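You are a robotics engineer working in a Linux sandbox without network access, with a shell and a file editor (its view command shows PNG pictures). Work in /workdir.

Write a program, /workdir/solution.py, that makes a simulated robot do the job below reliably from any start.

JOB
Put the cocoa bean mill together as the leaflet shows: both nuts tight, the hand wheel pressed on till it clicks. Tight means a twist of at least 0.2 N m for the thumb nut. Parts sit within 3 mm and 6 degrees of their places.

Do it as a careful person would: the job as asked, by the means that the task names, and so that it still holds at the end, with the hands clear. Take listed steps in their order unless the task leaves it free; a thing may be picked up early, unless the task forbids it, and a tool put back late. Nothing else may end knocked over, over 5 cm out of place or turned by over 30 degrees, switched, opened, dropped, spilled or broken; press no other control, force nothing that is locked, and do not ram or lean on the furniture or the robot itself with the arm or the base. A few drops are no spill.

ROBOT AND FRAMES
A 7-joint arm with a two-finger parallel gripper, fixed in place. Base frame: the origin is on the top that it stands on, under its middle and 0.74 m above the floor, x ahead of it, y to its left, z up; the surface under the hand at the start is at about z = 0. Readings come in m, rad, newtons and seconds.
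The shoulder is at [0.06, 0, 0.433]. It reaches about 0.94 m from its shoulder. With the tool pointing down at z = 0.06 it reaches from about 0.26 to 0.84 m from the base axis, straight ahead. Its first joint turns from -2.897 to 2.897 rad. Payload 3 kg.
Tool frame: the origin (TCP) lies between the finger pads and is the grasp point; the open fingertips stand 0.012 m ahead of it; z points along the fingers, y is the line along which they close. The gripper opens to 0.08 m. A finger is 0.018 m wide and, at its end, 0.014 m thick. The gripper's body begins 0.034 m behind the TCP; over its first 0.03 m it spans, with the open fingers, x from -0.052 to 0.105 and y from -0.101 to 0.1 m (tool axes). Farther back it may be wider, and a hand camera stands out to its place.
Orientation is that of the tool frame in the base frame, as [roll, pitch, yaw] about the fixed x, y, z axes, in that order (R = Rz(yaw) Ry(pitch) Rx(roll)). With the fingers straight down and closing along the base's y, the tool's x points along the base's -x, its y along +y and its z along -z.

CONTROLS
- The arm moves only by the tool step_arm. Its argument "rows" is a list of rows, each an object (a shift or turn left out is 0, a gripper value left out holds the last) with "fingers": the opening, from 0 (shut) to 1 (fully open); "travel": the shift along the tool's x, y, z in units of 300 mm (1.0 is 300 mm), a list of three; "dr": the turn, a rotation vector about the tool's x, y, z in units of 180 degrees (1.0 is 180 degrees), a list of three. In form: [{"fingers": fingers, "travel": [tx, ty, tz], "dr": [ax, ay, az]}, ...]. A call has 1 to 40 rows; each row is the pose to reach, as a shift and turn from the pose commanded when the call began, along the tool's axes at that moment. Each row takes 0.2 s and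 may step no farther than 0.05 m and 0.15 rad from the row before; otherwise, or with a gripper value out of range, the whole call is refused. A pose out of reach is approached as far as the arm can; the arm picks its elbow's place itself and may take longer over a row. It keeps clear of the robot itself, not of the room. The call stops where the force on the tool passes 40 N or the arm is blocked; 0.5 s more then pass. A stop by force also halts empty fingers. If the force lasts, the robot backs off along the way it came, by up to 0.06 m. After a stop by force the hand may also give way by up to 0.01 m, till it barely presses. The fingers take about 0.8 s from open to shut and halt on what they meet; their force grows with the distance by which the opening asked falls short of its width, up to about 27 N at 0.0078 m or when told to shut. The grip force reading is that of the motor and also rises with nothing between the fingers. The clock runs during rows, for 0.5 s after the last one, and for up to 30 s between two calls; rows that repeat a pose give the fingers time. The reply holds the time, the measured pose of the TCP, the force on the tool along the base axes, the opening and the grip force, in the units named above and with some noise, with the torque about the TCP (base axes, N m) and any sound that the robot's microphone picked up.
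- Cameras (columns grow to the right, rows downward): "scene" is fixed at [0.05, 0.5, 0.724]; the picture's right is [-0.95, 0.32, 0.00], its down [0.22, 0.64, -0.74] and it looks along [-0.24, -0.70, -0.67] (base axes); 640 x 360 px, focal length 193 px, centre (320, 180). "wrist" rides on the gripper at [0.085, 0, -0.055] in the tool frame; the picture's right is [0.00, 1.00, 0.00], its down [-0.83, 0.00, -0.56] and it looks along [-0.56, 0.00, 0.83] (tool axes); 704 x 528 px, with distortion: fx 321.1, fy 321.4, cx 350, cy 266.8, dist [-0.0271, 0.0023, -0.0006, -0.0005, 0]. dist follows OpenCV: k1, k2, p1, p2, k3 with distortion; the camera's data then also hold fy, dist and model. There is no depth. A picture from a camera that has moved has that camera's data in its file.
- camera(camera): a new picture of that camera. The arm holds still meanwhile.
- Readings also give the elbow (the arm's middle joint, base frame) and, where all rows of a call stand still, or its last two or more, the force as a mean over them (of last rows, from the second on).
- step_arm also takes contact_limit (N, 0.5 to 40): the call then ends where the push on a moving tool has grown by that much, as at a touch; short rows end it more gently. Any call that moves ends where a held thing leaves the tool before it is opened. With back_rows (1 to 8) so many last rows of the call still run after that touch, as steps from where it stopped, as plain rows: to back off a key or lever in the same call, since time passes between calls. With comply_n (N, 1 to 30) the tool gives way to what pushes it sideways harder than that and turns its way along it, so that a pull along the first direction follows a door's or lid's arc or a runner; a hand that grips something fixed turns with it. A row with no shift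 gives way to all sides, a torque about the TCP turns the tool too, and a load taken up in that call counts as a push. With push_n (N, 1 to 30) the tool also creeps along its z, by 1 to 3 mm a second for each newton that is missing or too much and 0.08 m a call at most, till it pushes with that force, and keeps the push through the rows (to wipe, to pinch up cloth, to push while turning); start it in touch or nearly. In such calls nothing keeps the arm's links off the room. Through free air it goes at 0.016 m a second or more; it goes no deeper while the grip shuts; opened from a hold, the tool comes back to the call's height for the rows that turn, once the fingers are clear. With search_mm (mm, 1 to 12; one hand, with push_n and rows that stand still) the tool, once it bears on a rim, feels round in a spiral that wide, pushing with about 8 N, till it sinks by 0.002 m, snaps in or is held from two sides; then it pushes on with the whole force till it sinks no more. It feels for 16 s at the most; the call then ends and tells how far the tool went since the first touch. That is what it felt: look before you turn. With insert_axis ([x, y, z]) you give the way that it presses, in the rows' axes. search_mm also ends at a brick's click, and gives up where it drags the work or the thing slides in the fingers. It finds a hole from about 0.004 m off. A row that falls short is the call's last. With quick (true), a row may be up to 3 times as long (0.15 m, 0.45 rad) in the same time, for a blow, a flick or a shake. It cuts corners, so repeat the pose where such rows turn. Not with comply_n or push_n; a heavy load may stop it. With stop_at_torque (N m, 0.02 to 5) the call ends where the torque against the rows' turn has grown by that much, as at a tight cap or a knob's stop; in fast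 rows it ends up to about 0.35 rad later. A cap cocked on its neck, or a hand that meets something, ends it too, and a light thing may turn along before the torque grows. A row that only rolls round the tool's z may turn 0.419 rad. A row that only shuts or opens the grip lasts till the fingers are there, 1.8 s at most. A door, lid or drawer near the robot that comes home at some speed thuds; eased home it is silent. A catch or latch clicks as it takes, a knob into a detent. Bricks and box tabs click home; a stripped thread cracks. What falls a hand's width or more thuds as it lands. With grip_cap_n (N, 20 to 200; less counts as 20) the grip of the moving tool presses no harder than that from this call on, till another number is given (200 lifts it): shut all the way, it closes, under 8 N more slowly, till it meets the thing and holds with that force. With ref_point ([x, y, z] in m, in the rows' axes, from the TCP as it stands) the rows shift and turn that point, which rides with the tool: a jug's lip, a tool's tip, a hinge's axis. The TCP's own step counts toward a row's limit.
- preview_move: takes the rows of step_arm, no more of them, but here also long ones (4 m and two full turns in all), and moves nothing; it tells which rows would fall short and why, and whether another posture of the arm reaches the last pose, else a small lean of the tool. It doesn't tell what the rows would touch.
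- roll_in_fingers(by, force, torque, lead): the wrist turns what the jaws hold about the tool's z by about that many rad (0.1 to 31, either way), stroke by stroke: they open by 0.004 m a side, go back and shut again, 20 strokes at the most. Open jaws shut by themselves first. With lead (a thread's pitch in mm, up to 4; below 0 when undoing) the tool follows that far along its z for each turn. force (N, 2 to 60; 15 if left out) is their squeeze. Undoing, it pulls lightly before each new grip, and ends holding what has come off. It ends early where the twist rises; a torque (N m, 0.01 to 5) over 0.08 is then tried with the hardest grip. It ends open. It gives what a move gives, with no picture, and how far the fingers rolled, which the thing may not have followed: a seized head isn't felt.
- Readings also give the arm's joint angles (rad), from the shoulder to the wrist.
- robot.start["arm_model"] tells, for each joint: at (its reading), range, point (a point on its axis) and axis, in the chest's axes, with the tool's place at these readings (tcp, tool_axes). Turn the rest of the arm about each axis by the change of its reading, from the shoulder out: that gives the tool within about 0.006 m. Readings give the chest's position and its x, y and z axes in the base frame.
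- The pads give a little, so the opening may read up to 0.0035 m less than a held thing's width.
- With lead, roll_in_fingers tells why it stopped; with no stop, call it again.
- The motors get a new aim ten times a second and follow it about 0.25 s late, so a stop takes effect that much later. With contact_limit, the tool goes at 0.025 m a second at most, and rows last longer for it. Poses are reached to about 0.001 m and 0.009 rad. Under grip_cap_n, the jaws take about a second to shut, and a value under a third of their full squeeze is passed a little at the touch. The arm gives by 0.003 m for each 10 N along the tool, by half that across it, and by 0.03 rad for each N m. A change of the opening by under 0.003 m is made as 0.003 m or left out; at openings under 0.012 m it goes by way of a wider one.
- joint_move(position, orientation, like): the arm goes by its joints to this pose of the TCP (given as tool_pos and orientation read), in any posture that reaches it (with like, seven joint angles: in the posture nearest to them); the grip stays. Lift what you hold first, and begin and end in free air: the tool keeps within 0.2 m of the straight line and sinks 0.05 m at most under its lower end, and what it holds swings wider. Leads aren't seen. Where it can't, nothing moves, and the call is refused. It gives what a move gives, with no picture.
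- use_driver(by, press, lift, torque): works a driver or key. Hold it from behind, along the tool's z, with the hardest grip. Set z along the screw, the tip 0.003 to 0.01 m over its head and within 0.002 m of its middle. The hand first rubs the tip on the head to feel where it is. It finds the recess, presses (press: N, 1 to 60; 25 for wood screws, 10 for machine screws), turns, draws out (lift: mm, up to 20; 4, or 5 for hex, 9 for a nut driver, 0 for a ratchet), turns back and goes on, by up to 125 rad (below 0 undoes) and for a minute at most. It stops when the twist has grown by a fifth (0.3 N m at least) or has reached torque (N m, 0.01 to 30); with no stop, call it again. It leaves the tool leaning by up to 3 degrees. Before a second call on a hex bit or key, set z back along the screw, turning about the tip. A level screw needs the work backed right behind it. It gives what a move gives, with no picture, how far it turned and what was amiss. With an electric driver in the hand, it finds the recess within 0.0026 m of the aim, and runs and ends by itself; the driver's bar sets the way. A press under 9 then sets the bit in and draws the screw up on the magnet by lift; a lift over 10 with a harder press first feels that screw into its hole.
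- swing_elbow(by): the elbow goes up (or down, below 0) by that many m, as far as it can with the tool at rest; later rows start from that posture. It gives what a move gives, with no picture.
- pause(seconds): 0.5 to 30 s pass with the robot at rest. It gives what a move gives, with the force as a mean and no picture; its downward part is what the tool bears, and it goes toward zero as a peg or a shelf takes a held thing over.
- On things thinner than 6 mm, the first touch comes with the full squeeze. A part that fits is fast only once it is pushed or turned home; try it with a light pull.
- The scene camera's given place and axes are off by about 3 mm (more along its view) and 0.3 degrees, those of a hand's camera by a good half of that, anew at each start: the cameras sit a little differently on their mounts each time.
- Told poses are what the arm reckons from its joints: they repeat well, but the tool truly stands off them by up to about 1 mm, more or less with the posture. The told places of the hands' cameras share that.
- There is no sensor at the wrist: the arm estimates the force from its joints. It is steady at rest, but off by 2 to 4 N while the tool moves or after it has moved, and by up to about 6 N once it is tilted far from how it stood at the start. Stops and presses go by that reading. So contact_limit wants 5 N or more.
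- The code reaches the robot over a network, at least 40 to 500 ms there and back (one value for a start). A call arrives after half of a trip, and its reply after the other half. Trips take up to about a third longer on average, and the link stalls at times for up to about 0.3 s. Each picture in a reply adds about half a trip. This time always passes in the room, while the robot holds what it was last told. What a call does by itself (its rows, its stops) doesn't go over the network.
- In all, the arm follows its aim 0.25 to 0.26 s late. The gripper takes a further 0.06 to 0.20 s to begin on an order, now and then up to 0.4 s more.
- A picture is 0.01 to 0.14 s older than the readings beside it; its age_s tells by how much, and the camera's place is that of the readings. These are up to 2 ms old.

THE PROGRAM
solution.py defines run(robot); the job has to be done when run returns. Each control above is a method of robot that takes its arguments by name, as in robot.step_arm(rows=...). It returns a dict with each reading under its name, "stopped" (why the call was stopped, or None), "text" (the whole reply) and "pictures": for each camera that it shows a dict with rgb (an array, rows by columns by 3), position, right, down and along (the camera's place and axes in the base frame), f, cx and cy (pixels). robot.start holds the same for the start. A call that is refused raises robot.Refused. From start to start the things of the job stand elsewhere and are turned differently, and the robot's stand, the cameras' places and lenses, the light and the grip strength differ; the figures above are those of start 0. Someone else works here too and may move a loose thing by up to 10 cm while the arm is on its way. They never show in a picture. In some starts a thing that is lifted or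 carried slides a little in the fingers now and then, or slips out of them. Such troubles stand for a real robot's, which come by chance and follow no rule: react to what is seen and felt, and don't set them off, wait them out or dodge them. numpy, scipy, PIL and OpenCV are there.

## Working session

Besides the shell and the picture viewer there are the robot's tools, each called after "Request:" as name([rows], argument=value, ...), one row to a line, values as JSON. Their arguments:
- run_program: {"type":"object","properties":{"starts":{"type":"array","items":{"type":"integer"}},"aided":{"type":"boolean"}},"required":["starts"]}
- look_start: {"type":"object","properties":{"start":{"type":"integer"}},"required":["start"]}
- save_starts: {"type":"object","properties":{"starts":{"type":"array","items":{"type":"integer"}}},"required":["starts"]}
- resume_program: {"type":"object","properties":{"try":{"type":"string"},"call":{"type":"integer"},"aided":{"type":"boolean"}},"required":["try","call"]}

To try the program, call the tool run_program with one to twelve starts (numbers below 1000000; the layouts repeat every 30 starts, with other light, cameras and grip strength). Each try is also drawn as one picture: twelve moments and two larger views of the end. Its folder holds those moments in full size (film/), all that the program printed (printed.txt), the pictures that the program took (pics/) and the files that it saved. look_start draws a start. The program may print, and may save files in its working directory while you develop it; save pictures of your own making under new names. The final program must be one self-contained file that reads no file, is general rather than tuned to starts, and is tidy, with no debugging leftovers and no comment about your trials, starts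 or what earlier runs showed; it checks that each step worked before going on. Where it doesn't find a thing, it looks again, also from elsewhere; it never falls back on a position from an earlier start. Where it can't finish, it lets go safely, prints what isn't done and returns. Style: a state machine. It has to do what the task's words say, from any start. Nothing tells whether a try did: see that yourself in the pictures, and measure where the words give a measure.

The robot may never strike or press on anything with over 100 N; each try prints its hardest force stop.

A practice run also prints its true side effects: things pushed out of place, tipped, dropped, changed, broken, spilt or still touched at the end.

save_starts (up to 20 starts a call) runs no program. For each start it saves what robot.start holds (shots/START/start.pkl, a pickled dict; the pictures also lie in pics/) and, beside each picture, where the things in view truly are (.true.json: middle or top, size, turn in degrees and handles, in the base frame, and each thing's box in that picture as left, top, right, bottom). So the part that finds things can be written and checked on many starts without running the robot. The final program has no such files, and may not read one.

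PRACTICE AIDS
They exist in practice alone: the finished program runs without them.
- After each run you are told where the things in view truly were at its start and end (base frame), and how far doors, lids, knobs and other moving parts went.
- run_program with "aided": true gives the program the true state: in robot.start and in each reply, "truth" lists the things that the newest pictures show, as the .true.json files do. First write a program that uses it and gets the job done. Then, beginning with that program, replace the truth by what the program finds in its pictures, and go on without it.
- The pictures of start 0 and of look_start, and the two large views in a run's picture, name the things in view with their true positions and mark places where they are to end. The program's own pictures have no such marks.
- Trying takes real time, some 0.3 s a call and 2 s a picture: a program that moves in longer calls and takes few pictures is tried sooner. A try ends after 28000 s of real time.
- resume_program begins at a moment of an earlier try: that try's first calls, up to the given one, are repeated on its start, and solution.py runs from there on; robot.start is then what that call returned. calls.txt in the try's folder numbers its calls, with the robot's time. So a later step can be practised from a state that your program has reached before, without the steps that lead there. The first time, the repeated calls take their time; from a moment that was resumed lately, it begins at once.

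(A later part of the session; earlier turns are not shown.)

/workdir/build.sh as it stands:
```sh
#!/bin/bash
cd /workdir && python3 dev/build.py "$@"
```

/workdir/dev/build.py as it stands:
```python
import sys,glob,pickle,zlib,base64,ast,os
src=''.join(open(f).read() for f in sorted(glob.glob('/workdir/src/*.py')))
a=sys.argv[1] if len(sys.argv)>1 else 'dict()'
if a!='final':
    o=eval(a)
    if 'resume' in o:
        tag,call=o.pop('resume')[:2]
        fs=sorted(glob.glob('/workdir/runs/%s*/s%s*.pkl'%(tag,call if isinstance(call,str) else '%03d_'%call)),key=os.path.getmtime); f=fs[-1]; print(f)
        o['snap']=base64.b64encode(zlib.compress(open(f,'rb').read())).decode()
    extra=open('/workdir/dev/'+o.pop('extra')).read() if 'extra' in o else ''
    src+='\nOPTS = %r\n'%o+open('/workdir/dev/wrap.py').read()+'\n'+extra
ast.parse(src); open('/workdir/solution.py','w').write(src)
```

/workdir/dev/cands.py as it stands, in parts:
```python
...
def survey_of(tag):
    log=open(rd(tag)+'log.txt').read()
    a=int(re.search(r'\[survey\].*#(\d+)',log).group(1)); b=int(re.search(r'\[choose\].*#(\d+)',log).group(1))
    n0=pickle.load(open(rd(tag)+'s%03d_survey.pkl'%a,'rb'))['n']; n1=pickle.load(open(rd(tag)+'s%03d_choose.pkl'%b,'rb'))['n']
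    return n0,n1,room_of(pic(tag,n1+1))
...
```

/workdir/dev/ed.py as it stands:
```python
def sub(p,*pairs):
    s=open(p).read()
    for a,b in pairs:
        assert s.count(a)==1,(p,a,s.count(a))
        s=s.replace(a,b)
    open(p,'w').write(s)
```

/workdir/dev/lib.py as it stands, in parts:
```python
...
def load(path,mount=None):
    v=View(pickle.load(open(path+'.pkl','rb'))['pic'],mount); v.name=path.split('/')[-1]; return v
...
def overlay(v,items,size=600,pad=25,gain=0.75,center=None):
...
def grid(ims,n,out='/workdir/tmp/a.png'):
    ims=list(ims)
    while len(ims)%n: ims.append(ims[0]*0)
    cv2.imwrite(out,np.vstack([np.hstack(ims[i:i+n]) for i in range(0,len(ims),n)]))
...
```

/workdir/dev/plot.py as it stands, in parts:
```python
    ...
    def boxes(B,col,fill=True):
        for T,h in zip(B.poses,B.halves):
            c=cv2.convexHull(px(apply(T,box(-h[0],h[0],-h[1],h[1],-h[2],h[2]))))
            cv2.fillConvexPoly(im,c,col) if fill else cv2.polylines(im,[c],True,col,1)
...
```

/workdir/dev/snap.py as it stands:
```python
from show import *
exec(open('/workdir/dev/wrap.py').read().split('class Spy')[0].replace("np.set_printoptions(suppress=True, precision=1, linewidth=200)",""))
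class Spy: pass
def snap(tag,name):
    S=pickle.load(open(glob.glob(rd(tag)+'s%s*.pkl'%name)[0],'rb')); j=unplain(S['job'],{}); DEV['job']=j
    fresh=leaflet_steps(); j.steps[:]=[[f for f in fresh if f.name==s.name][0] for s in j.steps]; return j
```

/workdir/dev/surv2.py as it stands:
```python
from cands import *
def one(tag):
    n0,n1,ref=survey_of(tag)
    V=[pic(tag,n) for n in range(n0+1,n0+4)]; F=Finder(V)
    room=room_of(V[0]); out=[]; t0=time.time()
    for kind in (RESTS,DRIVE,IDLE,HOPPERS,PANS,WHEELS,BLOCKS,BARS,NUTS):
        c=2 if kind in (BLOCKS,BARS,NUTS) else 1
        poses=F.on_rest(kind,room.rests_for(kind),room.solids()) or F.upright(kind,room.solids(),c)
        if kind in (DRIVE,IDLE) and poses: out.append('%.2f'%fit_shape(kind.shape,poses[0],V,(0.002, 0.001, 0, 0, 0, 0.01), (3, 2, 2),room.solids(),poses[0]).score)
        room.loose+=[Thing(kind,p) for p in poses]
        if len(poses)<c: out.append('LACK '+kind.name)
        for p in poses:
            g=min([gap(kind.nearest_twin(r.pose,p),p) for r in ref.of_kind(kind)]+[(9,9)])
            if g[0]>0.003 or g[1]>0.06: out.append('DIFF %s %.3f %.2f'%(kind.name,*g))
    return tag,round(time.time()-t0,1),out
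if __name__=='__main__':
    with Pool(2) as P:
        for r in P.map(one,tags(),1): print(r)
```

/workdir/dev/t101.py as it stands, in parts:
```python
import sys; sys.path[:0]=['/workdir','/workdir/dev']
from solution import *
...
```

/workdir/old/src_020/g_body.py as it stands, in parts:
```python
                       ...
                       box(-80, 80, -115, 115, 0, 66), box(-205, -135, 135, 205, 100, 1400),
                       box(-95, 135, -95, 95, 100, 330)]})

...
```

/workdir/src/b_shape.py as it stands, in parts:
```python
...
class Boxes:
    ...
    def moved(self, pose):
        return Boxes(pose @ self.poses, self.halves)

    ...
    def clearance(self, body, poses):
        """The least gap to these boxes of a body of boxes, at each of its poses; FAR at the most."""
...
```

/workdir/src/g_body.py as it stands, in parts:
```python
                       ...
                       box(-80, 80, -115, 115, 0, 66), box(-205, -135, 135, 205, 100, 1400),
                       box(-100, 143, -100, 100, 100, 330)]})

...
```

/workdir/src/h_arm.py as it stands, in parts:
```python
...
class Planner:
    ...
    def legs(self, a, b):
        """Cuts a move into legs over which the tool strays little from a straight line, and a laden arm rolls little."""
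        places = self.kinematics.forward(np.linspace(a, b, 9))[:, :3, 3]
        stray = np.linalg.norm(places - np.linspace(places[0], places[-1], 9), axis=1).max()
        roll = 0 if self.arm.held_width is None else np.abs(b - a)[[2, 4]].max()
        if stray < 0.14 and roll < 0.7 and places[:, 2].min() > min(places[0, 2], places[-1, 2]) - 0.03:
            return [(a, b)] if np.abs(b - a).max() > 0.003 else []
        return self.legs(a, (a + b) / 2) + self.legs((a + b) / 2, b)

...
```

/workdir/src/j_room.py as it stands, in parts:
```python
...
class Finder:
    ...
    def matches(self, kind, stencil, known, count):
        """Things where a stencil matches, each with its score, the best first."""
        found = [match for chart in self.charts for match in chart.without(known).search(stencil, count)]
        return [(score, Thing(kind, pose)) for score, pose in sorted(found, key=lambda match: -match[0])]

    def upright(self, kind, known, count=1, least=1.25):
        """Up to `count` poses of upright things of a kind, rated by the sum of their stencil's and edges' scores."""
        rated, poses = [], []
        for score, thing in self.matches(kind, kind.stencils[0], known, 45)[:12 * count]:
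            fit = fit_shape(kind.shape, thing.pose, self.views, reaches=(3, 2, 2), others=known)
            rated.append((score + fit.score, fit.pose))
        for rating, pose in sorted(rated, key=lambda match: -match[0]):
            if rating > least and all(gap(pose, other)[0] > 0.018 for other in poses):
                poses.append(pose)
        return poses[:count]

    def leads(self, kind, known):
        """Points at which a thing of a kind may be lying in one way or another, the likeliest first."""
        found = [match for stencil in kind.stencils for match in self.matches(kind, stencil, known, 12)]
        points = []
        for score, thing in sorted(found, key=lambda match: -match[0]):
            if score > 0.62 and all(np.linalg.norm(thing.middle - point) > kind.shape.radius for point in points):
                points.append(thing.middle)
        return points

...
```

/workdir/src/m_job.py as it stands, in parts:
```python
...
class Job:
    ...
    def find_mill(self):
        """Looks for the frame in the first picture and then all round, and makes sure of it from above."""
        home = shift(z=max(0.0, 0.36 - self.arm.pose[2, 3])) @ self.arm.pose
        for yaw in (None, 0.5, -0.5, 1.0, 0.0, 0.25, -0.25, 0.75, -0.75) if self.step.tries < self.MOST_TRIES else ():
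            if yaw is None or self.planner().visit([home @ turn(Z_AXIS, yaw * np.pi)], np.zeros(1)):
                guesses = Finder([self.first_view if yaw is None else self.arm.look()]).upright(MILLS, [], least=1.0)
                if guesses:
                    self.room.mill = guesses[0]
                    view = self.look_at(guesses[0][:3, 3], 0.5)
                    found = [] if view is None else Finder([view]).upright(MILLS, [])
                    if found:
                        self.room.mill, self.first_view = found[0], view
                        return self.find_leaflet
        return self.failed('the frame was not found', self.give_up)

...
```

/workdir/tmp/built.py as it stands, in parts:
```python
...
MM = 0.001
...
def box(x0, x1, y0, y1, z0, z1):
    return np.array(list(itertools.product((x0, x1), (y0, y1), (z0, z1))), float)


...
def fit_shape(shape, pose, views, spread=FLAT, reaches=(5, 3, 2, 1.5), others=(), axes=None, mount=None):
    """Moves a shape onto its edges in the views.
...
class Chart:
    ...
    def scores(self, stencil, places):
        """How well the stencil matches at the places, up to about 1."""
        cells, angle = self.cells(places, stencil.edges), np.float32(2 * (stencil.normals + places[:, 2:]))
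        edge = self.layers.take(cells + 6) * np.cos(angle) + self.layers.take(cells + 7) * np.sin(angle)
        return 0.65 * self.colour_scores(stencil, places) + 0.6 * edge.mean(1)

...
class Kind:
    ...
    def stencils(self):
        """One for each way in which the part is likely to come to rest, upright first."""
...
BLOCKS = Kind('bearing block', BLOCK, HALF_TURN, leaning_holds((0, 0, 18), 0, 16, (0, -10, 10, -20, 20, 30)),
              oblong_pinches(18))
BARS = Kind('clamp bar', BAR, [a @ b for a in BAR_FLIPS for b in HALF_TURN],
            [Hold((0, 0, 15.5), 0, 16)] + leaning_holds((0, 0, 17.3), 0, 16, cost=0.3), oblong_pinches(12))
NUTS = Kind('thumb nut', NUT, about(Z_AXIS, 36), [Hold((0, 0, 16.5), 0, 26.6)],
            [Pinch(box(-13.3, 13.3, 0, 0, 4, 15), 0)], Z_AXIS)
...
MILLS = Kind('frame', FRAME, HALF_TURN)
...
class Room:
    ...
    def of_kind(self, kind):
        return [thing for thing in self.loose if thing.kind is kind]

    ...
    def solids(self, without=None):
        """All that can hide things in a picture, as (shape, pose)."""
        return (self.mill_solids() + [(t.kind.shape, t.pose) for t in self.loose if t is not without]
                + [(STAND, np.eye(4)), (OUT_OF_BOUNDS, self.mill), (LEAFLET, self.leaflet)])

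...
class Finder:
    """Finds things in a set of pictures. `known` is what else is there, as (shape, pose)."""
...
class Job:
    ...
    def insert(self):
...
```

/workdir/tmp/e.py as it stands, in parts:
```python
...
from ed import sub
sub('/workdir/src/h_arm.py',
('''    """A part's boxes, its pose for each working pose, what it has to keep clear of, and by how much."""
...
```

```bash
cd /workdir && export OMP_NUM_THREADS=1 OPENBLAS_NUM_THREADS=1 && python3 - <<'EOF'
import sys; sys.path.insert(0,'/workdir/dev')
from ed import sub
sub('src/g_body.py',('box(-100, 143, -100, 100, 100, 330)','box(-95, 135, -95, 95, 100, 330)'))
sub('src/h_arm.py',('"""Cuts a move into legs over which the tool strays little from a straight line, and a laden arm rolls little."""','"""Cuts a move into legs over which the tool goes nearly straight, and a laden arm rolls its links little."""'))
EOF
cd dev; python3 - <<'EOF'
import pickle,numpy as np
R=pickle.load(open('/workdir/tmp/cands.pkl','rb'))
best={}
for r in R:
    if r[0].startswith('021') or r[0]=='029_133': continue
    if r[7][0]<0.004 and r[7][1]<0.1:
        k=(r[0],r[2],r[6]); best[k]=max(best.get(k,(0,)),(r[3]+r[4],r[3],r[4],r[5]))
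for k,v in sorted(best.items(),key=lambda kv:kv[1])[:14]: print(k,np.round(v,2))
print()
for t in ('025_83','027_113'):
    for r in R:
        if r[0]==t and r[2]=='bearing block': print(t,round(r[3],2),round(r[4],2),r[5],r[6],np.round(r[7],3))
print('far wrong')
for r in sorted([r for r in R if not(r[0].startswith('021') or r[0]=='029_133') and r[7][0]>0.018],key=lambda r:-r[3]-r[4])[:20]: print(r[0],r[2],round(r[3],2),round(r[4],2),r[5],r[6],np.round(r[7],3))
EOF
```

```text
('025_83', 'bearing block', 1) [  1.17   0.73   0.44 286.  ]
('027_113', 'bearing block', 1) [  1.22   0.76   0.46 296.  ]
('029_130', 'bearing block', 1) [  1.34   0.88   0.46 310.  ]
('029_130', 'bean hopper', 0) [1.38e+00 8.60e-01 5.20e-01 9.35e+02]
('027_119', 'bean hopper', 0) [1.40e+00 8.60e-01 5.40e-01 6.15e+02]
('029_130', 'bearing block', 0) [  1.42   0.88   0.54 316.  ]
('022_76', 'bean hopper', 0) [  1.44   0.73   0.71 576.  ]
('029_130', 'hand wheel', 0) [  1.44   1.     0.44 367.  ]
('029_130', 'nib pan', 0) [  1.44   0.89   0.56 451.  ]
('029_134', 'bean hopper', 0) [1.48e+00 8.00e-01 6.80e-01 8.85e+02]
('029_123', 'bearing block', 1) [  1.48   0.79   0.69 295.  ]
('029_128', 'nib pan', 0) [  1.48   0.9    0.58 451.  ]
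('029_123', 'nib pan', 0) [1.48e+00 8.90e-01 5.90e-01 6.65e+02]
('022_81', 'bearing block', 1) [  1.48   0.83   0.66 296.  ]

025_83 0.91 0.75 300 0 [0. 0.]
025_83 0.91 0.75 300 0 [0. 0.]
025_83 0.89 0.76 300 0 [0. 0.]
025_83 0.86 0.75 300 0 [0. 0.]
025_83 0.73 0.44 286 1 [0. 0.]
025_83 0.66 0.39 302 0 [0.037 0.006]
025_83 0.62 0.38 299 0 [0.025 0.001]
025_83 0.6 0.37 285 1 [0.006 0.003]
025_83 0.59 0.45 286 1 [0. 0.]
025_83 0.55 0.35 58 1 [0.113 0.213]
025_83 0.52 0.28 62 1 [0.104 0.153]
025_83 0.52 0.36 299 0 [0.029 0.005]
025_83 0.39 0.78 27 1 [0.143 0.292]
027_113 0.92 0.79 301 0 [0. 0.]
027_113 0.9 0.79 301 0 [0. 0.]
027_113 0.87 0.79 301 0 [0. 0.]
027_113 0.87 0.79 301 0 [0. 0.]
027_113 0.76 0.46 296 1 [0. 0.]
027_113 0.73 0.54 301 0 [0.008 0.001]
027_113 0.66 0.33 302 0 [0.036 0.011]
027_113 0.64 0.4 303 0 [0.024 0.017]
027_113 0.59 0.4 285 1 [0.007 0.009]
027_113 0.57 0.4 285 1 [0.007 0.009]
027_113 0.56 0.36 57 1 [0.112 0.179]
027_113 0.55 0.27 66 1 [0.104 0.132]
027_113 0.53 0.38 303 0 [0.026 0.019]
far wrong
029_127 bearing block 0.74 0.54 347 0 [0.021 0.006]
025_86 bearing block 0.73 0.5 362 0 [0.022 0.011]
029_127 bearing block 0.65 0.58 342 0 [0.022 0.006]
022_77 bearing block 0.68 0.54 243 0 [0.022 0.004]
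022_82 clamp bar 0.71 0.5 154 1 [0.029 0.001]
025_86 bearing block 0.67 0.53 358 0 [0.021 0.007]
022_82 clamp bar 0.7 0.5 154 1 [0.029 0.002]
029_126 bearing block 0.68 0.52 327 0 [0.022 0.008]
025_85 bearing block 0.67 0.53 349 0 [0.021 0.003]
022_80 bearing block 0.71 0.48 281 1 [0.022 0.   ]
029_127 bearing block 0.64 0.55 347 0 [0.021 0.004]
022_80 bearing block 0.67 0.51 270 1 [0.022 0.007]
025_91 clamp bar 0.72 0.46 204 0 [0.029 0.001]
025_87 clamp bar 0.72 0.47 225 1 [0.03  0.002]
022_76 bearing block 0.68 0.5 317 0 [0.022 0.014]
027_115 bearing block 0.65 0.53 355 0 [0.022 0.006]
025_90 clamp bar 0.73 0.45 219 1 [0.029 0.005]
029_132 clamp bar 0.73 0.45 225 0 [0.029 0.001]
022_81 clamp bar 0.73 0.45 231 0 [0.029 0.005]
022_76 bearing block 0.66 0.52 298 0 [0.021 0.007]
```

```bash
cd /workdir && export OMP_NUM_THREADS=1 OPENBLAS_NUM_THREADS=1 && cat src/b_shape.py | sed -n 1,153p; cd dev; cat > cands3.py <<'EOF'
from cands import *
R=pickle.load(open('/workdir/tmp/cands.pkl','rb'))
refs={}; out=[]
for r in R:
    if r[0].startswith('021') or r[0]=='029_133' or r[3]+r[4]<1.0: continue
    if r[0] not in refs: refs[r[0]]=survey_of(r[0])[2]
    k=KINDS[r[2]]
    if all(k.shape.boxes.moved(t.pose).clearance(k.shape.boxes,r[8][None])[0]>0 for t in refs[r[0]].of_kind(k)): out.append(r)
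for r in sorted(out,key=lambda r:-r[3]-r[4])[:25]: print(r[0],r[2],round(r[3],2),round(r[4],2),r[5],r[6],np.round(r[7],3))
EOF
python3 cands3.py
```

```text
# --------------------------------------------------------------------------
# Shapes: unions of convex solids, with lines drawn on them
# --------------------------------------------------------------------------

WOOD, STEEL, BLACK, BRASS, RED, GREEN = range(6)


def box(x0, x1, y0, y1, z0, z1):
    return np.array(list(itertools.product((x0, x1), (y0, y1), (z0, z1))), float)


def ring(radius, z, x=0.0, y=0.0, sides=32):
    a = np.arange(sides) * 2 * np.pi / sides
    return np.c_[x + radius * np.cos(a), y + radius * np.sin(a), np.full(sides, z)]


def rod(radius, z0, z1, x=0.0, y=0.0, sides=32):
    return np.vstack([ring(radius, z0, x, y, sides), ring(radius, z1, x, y, sides)])


def oblong(half_x, half_y, z):
    return np.array([[-half_x, -half_y, z], [half_x, -half_y, z], [half_x, half_y, z], [-half_x, half_y, z]], float)


def mirrored(solids, axis):
    flip = np.ones(3)
    flip[axis] = -1
    return solids + [s * flip for s in solids]


class Boxes:
    """Boxes in any attitude, for telling how near things come to each other."""

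    FAR = 0.04

    def __init__(self, poses, halves):
        self.poses, self.halves = poses, halves

    @staticmethod
    def around(solids):
        low, high = (np.array([end(s, axis=0) for s in solids]) * MM for end in (np.min, np.max))
        return Boxes(np.array([shift(*middle) for middle in (low + high) / 2]), (high - low) / 2)

    @staticmethod
    def joined(many):
        return Boxes(np.concatenate([b.poses for b in many]), np.concatenate([b.halves for b in many]))

    def moved(self, pose):
        return Boxes(pose @ self.poses, self.halves)

    def lowest(self, poses):
        """The height of the lowest corner at each of the poses."""
        placed = np.asarray(poses)[:, None] @ self.poses
        return np.min(placed[..., 2, 3] - np.sum(np.abs(placed[..., 2, :3]) * self.halves, 2), 1)

    def distances(self, points):
        """From each point to each box: (points, boxes)."""
        rot = self.poses[:, :3, :3]
        local = np.tensordot(points, rot, (1, 1)) - np.einsum('ba,bak->bk', self.poses[:, :3, 3], rot)
        return np.linalg.norm(np.maximum(np.abs(local) - self.halves, 0), axis=2)

    def clearance(self, body, poses):
        """The least gap to these boxes of a body of boxes, at each of its poses; FAR at the most."""
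        if len(poses) > 500:
            return np.concatenate([self.clearance(body, half) for half in np.array_split(poses, 2)])
        placed = (np.asarray(poses)[:, None] @ body.poses).reshape(-1, 4, 4)
        halves = np.tile(body.halves, (len(poses), 1))
        i, j = np.nonzero(self.distances(placed[:, :3, 3]) < np.linalg.norm(halves, axis=1)[:, None] + self.FAR)
        ours, theirs = self.poses[j, :3, :3].transpose(0, 2, 1), placed[i, :3, :3].transpose(0, 2, 1)
        crossed = np.cross(ours[:, :, None], theirs[:, None] + 1e-6 * np.array([1, 2, 3])).reshape(-1, 9, 3)
        axes = unit(np.concatenate([ours, theirs, crossed], 1))
        apart = np.abs(axes @ (placed[i, :3, 3] - self.poses[j, :3, 3])[..., None])
        apart -= np.abs(axes @ ours.transpose(0, 2, 1)) @ self.halves[j, :, None]
        apart -= np.abs(axes @ theirs.transpose(0, 2, 1)) @ halves[i, :, None]
        least = np.full(len(poses), self.FAR)
        np.minimum.at(least, i // len(body.halves), apart.max(1)[:, 0])
        return least


class Shape:
    """Convex solids by their colour, and closed lines on their faces, all given by corner points in mm.

    The first `rough` solids stand for the thing only roughly, and their edges count for little.
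    """

    def __init__(self, coloured, lines=(), rough=0):
        solids = [solid for group in coloured.values() for solid in group]
        self.colours = np.array([colour for colour, group in coloured.items() for _ in group])
        self.pieces = [solid * MM for solid in solids]
        self.corners = np.vstack(list(solids) + list(lines)) * MM
        self.trust = np.where(np.arange(len(self.corners)) < sum(map(len, solids[:rough])), 0.1, 1.0)
        planes, self.first_plane, edges, volumes, base = [], [], [], [], 0
        for solid in solids:
            self.first_plane.append(len(planes))
            hull = ConvexHull(solid * MM)
            volumes.append(hull.volume)
            keys = [tuple(np.round(e, 5) + 0.0) for e in hull.equations]
            planes += [hull.equations[keys.index(k)] for k in dict.fromkeys(keys)]
            for i, neighbours in enumerate(hull.neighbors):
                for j in neighbours:
                    if i < j and hull.equations[i, :3] @ hull.equations[j, :3] < 0.9999:
                        a, b = set(hull.simplices[i]) & set(hull.simplices[j])
                        edges.append((base + a, base + b, *hull.equations[i, :3], *hull.equations[j, :3], 0))
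            base += len(solid)
        for line in lines:
            edges += [(base + i, base + (i + 1) % len(line), 0, 0, 1, 0, 0, 1, 1) for i in range(len(line))]
            base += len(line)
        edges = np.array(edges, float)
        self.planes = np.array(planes)
        self.ends = edges[:, :2].astype(int)
        self.faces = edges[:, 2:8].reshape(-1, 2, 3)
        self.drawn = edges[:, 8] > 0
        self.sharp = np.sum(self.faces[:, 0] * self.faces[:, 1], 1) < 0.92
        self.low, self.high = self.corners.min(0), self.corners.max(0)
        self.centre = np.average([piece.mean(0) for piece in self.pieces], axis=0, weights=volumes)
        self.radius = np.linalg.norm(self.corners - self.centre, axis=1).max()
        self.boxes = Boxes.around(solids)

    def cast(self, eye, rays):
        """How many ray lengths from the eye each ray first meets the shape, with the normal and colour there."""
        slope = rays @ self.planes[:, :3].T
        slope[np.abs(slope) < 1e-12] = 1e-12
        t = -(self.planes[:, :3] @ eye + self.planes[:, 3]) / slope
        entering = np.where(slope < 0, t, -np.inf)
        enter = np.maximum.reduceat(entering, self.first_plane, axis=1)
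        leave = np.minimum.reduceat(np.where(slope > 0, t, np.inf), self.first_plane, axis=1)
        depth = np.where((enter < leave) & (enter > 0), enter, np.inf).min(1)
        face = np.argmax(entering == depth[:, None], axis=1)
        solid = np.searchsorted(self.first_plane, face, side='right') - 1
        return depth, self.planes[face, :3] * np.isfinite(depth)[:, None], self.colours[solid]

    def edge_samples(self, eye, spacing):
        """Samples (corner, corner, share between) of the edges that can be seen from the eye."""
        a, b = self.corners[self.ends[:, 0]], self.corners[self.ends[:, 1]]
        facing = np.einsum('efk,ek->ef', self.faces, eye - a) > 0
        shown = self.drawn | (facing[:, 0] != facing[:, 1]) | (self.sharp & facing[:, 0])
        ends = self.ends[shown]
        counts = np.maximum(1, np.round(np.linalg.norm(b - a, axis=1)[shown] / spacing)).astype(int)
        edge = np.repeat(np.arange(len(ends)), counts)
        share = (np.arange(len(edge)) - np.repeat(np.cumsum(counts) - counts, counts) + 0.5) / counts[edge]
        a, b = self.corners[ends[edge, 0]], self.corners[ends[edge, 1]]
        rays = a + share[:, None] * (b - a) - eye
        aside = unit(np.cross(rays, b - a)) * 0.15 * MM
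        near, near_face, _ = self.cast(eye, rays + aside)
        far, far_face, _ = self.cast(eye, rays - aside)
        slack = 1.5 * MM / np.linalg.norm(rays, axis=1)
        near, far = np.minimum(near, 9.0), np.minimum(far, 9.0)
        crease = (np.sum(near_face * far_face, 1) < 0.92) | (np.abs(near - far) > 2 * slack)
        keep = (np.maximum(near, far) > 1 - slack) & (crease | self.drawn[shown][edge])
        outline = np.maximum(near, far) == 9.0
        return ends[edge[keep]], share[keep], outline[keep]


025_83 bearing block 0.39 0.78 27 1 [0.143 0.292]
022_78 roller rest 0.72 0.41 727 0 [0.541 0.527]
022_79 roller rest 0.78 0.36 979 0 [0.5   0.069]
029_127 roller rest 0.79 0.33 935 0 [0.399 0.889]
022_79 roller rest 0.81 0.3 1000 0 [0.487 0.065]
022_74 roller rest 0.77 0.33 738 0 [0.65  0.337]
025_86 roller rest 0.8 0.3 708 0 [0.638 1.171]
027_120 roller rest 0.79 0.31 850 0 [0.584 0.999]
027_116 roller rest 0.81 0.26 700 0 [0.639 1.172]
029_124 roller rest 0.71 0.36 857 0 [0.622 0.896]
029_134 roller rest 0.78 0.28 738 0 [0.648 0.335]
029_131 roller rest 0.78 0.28 786 0 [0.581 1.359]
029_131 roller rest 0.78 0.28 786 0 [0.581 1.359]
025_93 clamp bar 0.75 0.3 142 0 [0.116 0.642]
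027_119 roller rest 0.79 0.26 898 0 [0.597 0.297]
029_127 roller rest 0.77 0.28 953 0 [0.383 0.89 ]
025_89 roller rest 0.77 0.28 896 0 [0.598 0.299]
022_78 roller rest 0.76 0.29 720 0 [0.553 0.53 ]
025_86 roller rest 0.77 0.28 697 0 [0.65  1.156]
025_93 clamp bar 0.7 0.34 136 0 [0.234 0.647]
029_134 roller rest 0.72 0.32 675 0 [0.664 0.335]
027_101 roller rest 0.78 0.26 801 0 [0.58  1.335]
027_113 roller rest 0.78 0.26 785 0 [0.555 0.799]
025_92 roller rest 0.78 0.25 988 0 [0.419 0.729]
027_120 roller rest 0.77 0.27 760 0 [0.599 0.999]
```

```bash
cd /workdir && export OMP_NUM_THREADS=1 OPENBLAS_NUM_THREADS=1 && python3 - <<'EOF'
import sys,re; sys.path.insert(0,'/workdir/dev')
from ed import sub
s=open('src/j_room.py').read()
a=s.index('    def upright('); b=s.index('    def leads(')
s=s[:a]+'''    def upright(self, kind, known, count=1):
        """Up to `count` poses of upright things of a kind, rated by the sum of their stencil's and edges' scores."""
        rated, poses, boxes = [], [], kind.shape.boxes
        for score, thing in self.matches(kind, kind.stencils[0], known, 45)[:12 * count]:
            if score > 0.55:
                fit = fit_shape(kind.shape, thing.pose, self.views, reaches=(3, 2, 2), others=known)
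                rated.append((score + fit.score, fit.pose))
        for rating, pose in sorted(rated, key=lambda match: -match[0]):
            if rating > 1.15 and all(boxes.moved(other).clearance(boxes, pose[None])[0] > -2 * MM for other in poses):
                poses.append(pose)
        return poses[:count]

'''+s[b:]
open('src/j_room.py','w').write(s)
sub('src/m_job.py',('.upright(MILLS, [], least=1.0)','.upright(MILLS, [])'))
EOF
cd dev; python3 surv2.py | grep "LACK\|DIFF" | grep -v "^('021"; cd ..; ./build.sh "dict(verbose=1, limit=2400)"
```

```text
('025_83', 2.3, ['0.59', '0.63', 'LACK bearing block'])
('027_101', 2.6, ['0.56', '0.64', 'LACK clamp bar'])
('027_113', 2.9, ['0.65', '0.70', 'LACK bearing block'])
('029_131', 2.2, ['0.56', '0.49', 'LACK clamp bar'])
('029_133', 2.4, ['DIFF roller rest 0.014 1.56', '0.64', 'DIFF drive roller 9.000 9.00', '0.60', 'DIFF idle roller 0.034 1.56'])
```

```bash
cd /workdir/dev && export OMP_NUM_THREADS=1 OPENBLAS_NUM_THREADS=1 && cat > t83.py <<'EOF'
from cands import *
ims=[]
for tag,kind in (('025_83',BLOCKS),('027_101',BARS)):
    n0,n1,ref=survey_of(tag)
    V=[pic(tag,n) for n in range(n0+1,n0+4)]; F=Finder(V)
    room=copy.copy(ref); room.loose=[t for t in ref.loose if t.kind not in (kind,BARS,NUTS)]
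    for i,(s,t) in enumerate(F.matches(kind,kind.stencils[0],room.solids(),45)[:24]):
        f=fit_shape(kind.shape,t.pose,V,reaches=(3,2,2),others=room.solids()); print(tag,i,round(s,2),round(f.score,2),f.samples,np.round(f.pose[:2,3],3))
    print([t.pose[:2,3] for t in ref.of_kind(kind)])
    t=min(ref.of_kind(kind),key=lambda t:np.linalg.norm(t.middle))
    for v in V: ims.append(overlay(v,[(kind.shape,t.pose)],size=400,pad=50))
grid(ims,3)
EOF
python3 t83.py
```

```text
025_83 0 0.91 0.75 300 [ 0.615 -0.393]
025_83 1 0.91 0.75 300 [ 0.615 -0.393]
025_83 2 0.89 0.76 300 [ 0.615 -0.393]
025_83 3 0.86 0.75 300 [ 0.615 -0.393]
025_83 4 0.73 0.44 286 [ 0.636 -0.398]
025_83 5 0.66 0.39 302 [ 0.579 -0.385]
025_83 6 0.62 0.38 299 [ 0.59  -0.387]
025_83 7 0.6 0.37 285 [ 0.642 -0.399]
025_83 8 0.59 0.45 286 [ 0.636 -0.398]
025_83 9 0.55 0.35 58 [ 0.72  -0.472]
025_83 10 0.52 0.28 62 [ 0.712 -0.468]
025_83 11 0.52 0.36 299 [ 0.587 -0.386]
025_83 12 0.39 0.78 27 [ 0.758 -0.472]
[array([ 0.6149, -0.3929]), array([ 0.6358, -0.3976])]
027_101 0 1.0 0.89 206 [0.345 0.326]
027_101 1 0.89 0.89 206 [0.345 0.326]
027_101 2 0.87 0.89 206 [0.345 0.326]
027_101 3 0.79 0.49 208 [0.352 0.331]
027_101 4 0.67 0.34 210 [0.363 0.336]
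027_101 5 0.65 0.42 174 [0.319 0.313]
027_101 6 0.63 0.5 202 [0.337 0.322]
027_101 7 0.62 0.38 199 [0.331 0.319]
027_101 8 0.59 0.38 210 [0.37 0.34]
027_101 9 0.57 0.31 132 [0.149 0.199]
027_101 10 0.53 0.23 205 [0.449 0.072]
027_101 11 0.53 0.23 205 [0.449 0.072]
027_101 12 0.5 0.28 121 [0.15  0.207]
027_101 13 0.5 0.23 213 [0.449 0.072]
027_101 14 0.48 0.22 218 [0.449 0.071]
027_101 15 0.47 0.2 178 [0.377 0.198]
027_101 16 0.45 0.14 148 [0.161 0.2  ]
027_101 17 0.43 0.23 230 [0.454 0.093]
[array([0.3445, 0.3264]), array([0.1518, 0.2279])]
```

View /workdir/tmp/a.png

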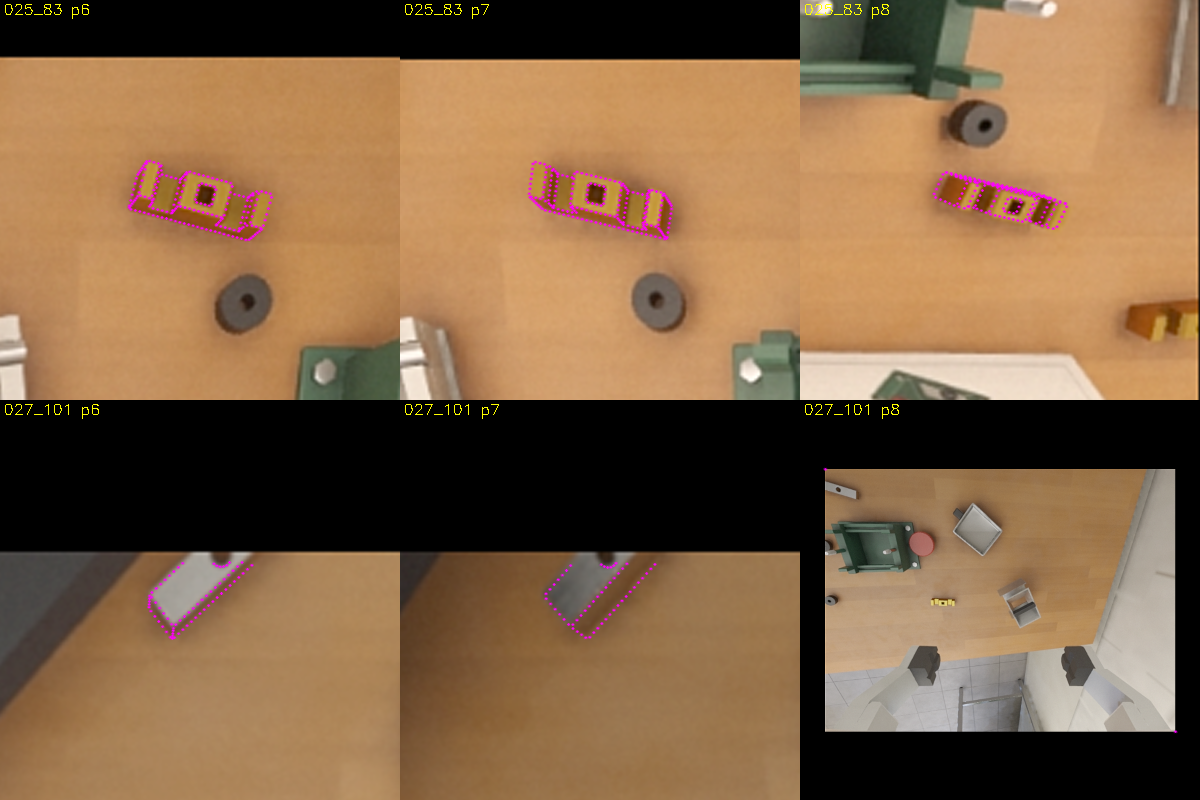

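```bash
cd /workdir && sed -i 's/if rating > 1.15 and/if rating > 1.2 and/' src/j_room.py && ./build.sh "dict(verbose=1, limit=2400)"
```

```text
(no output)
```

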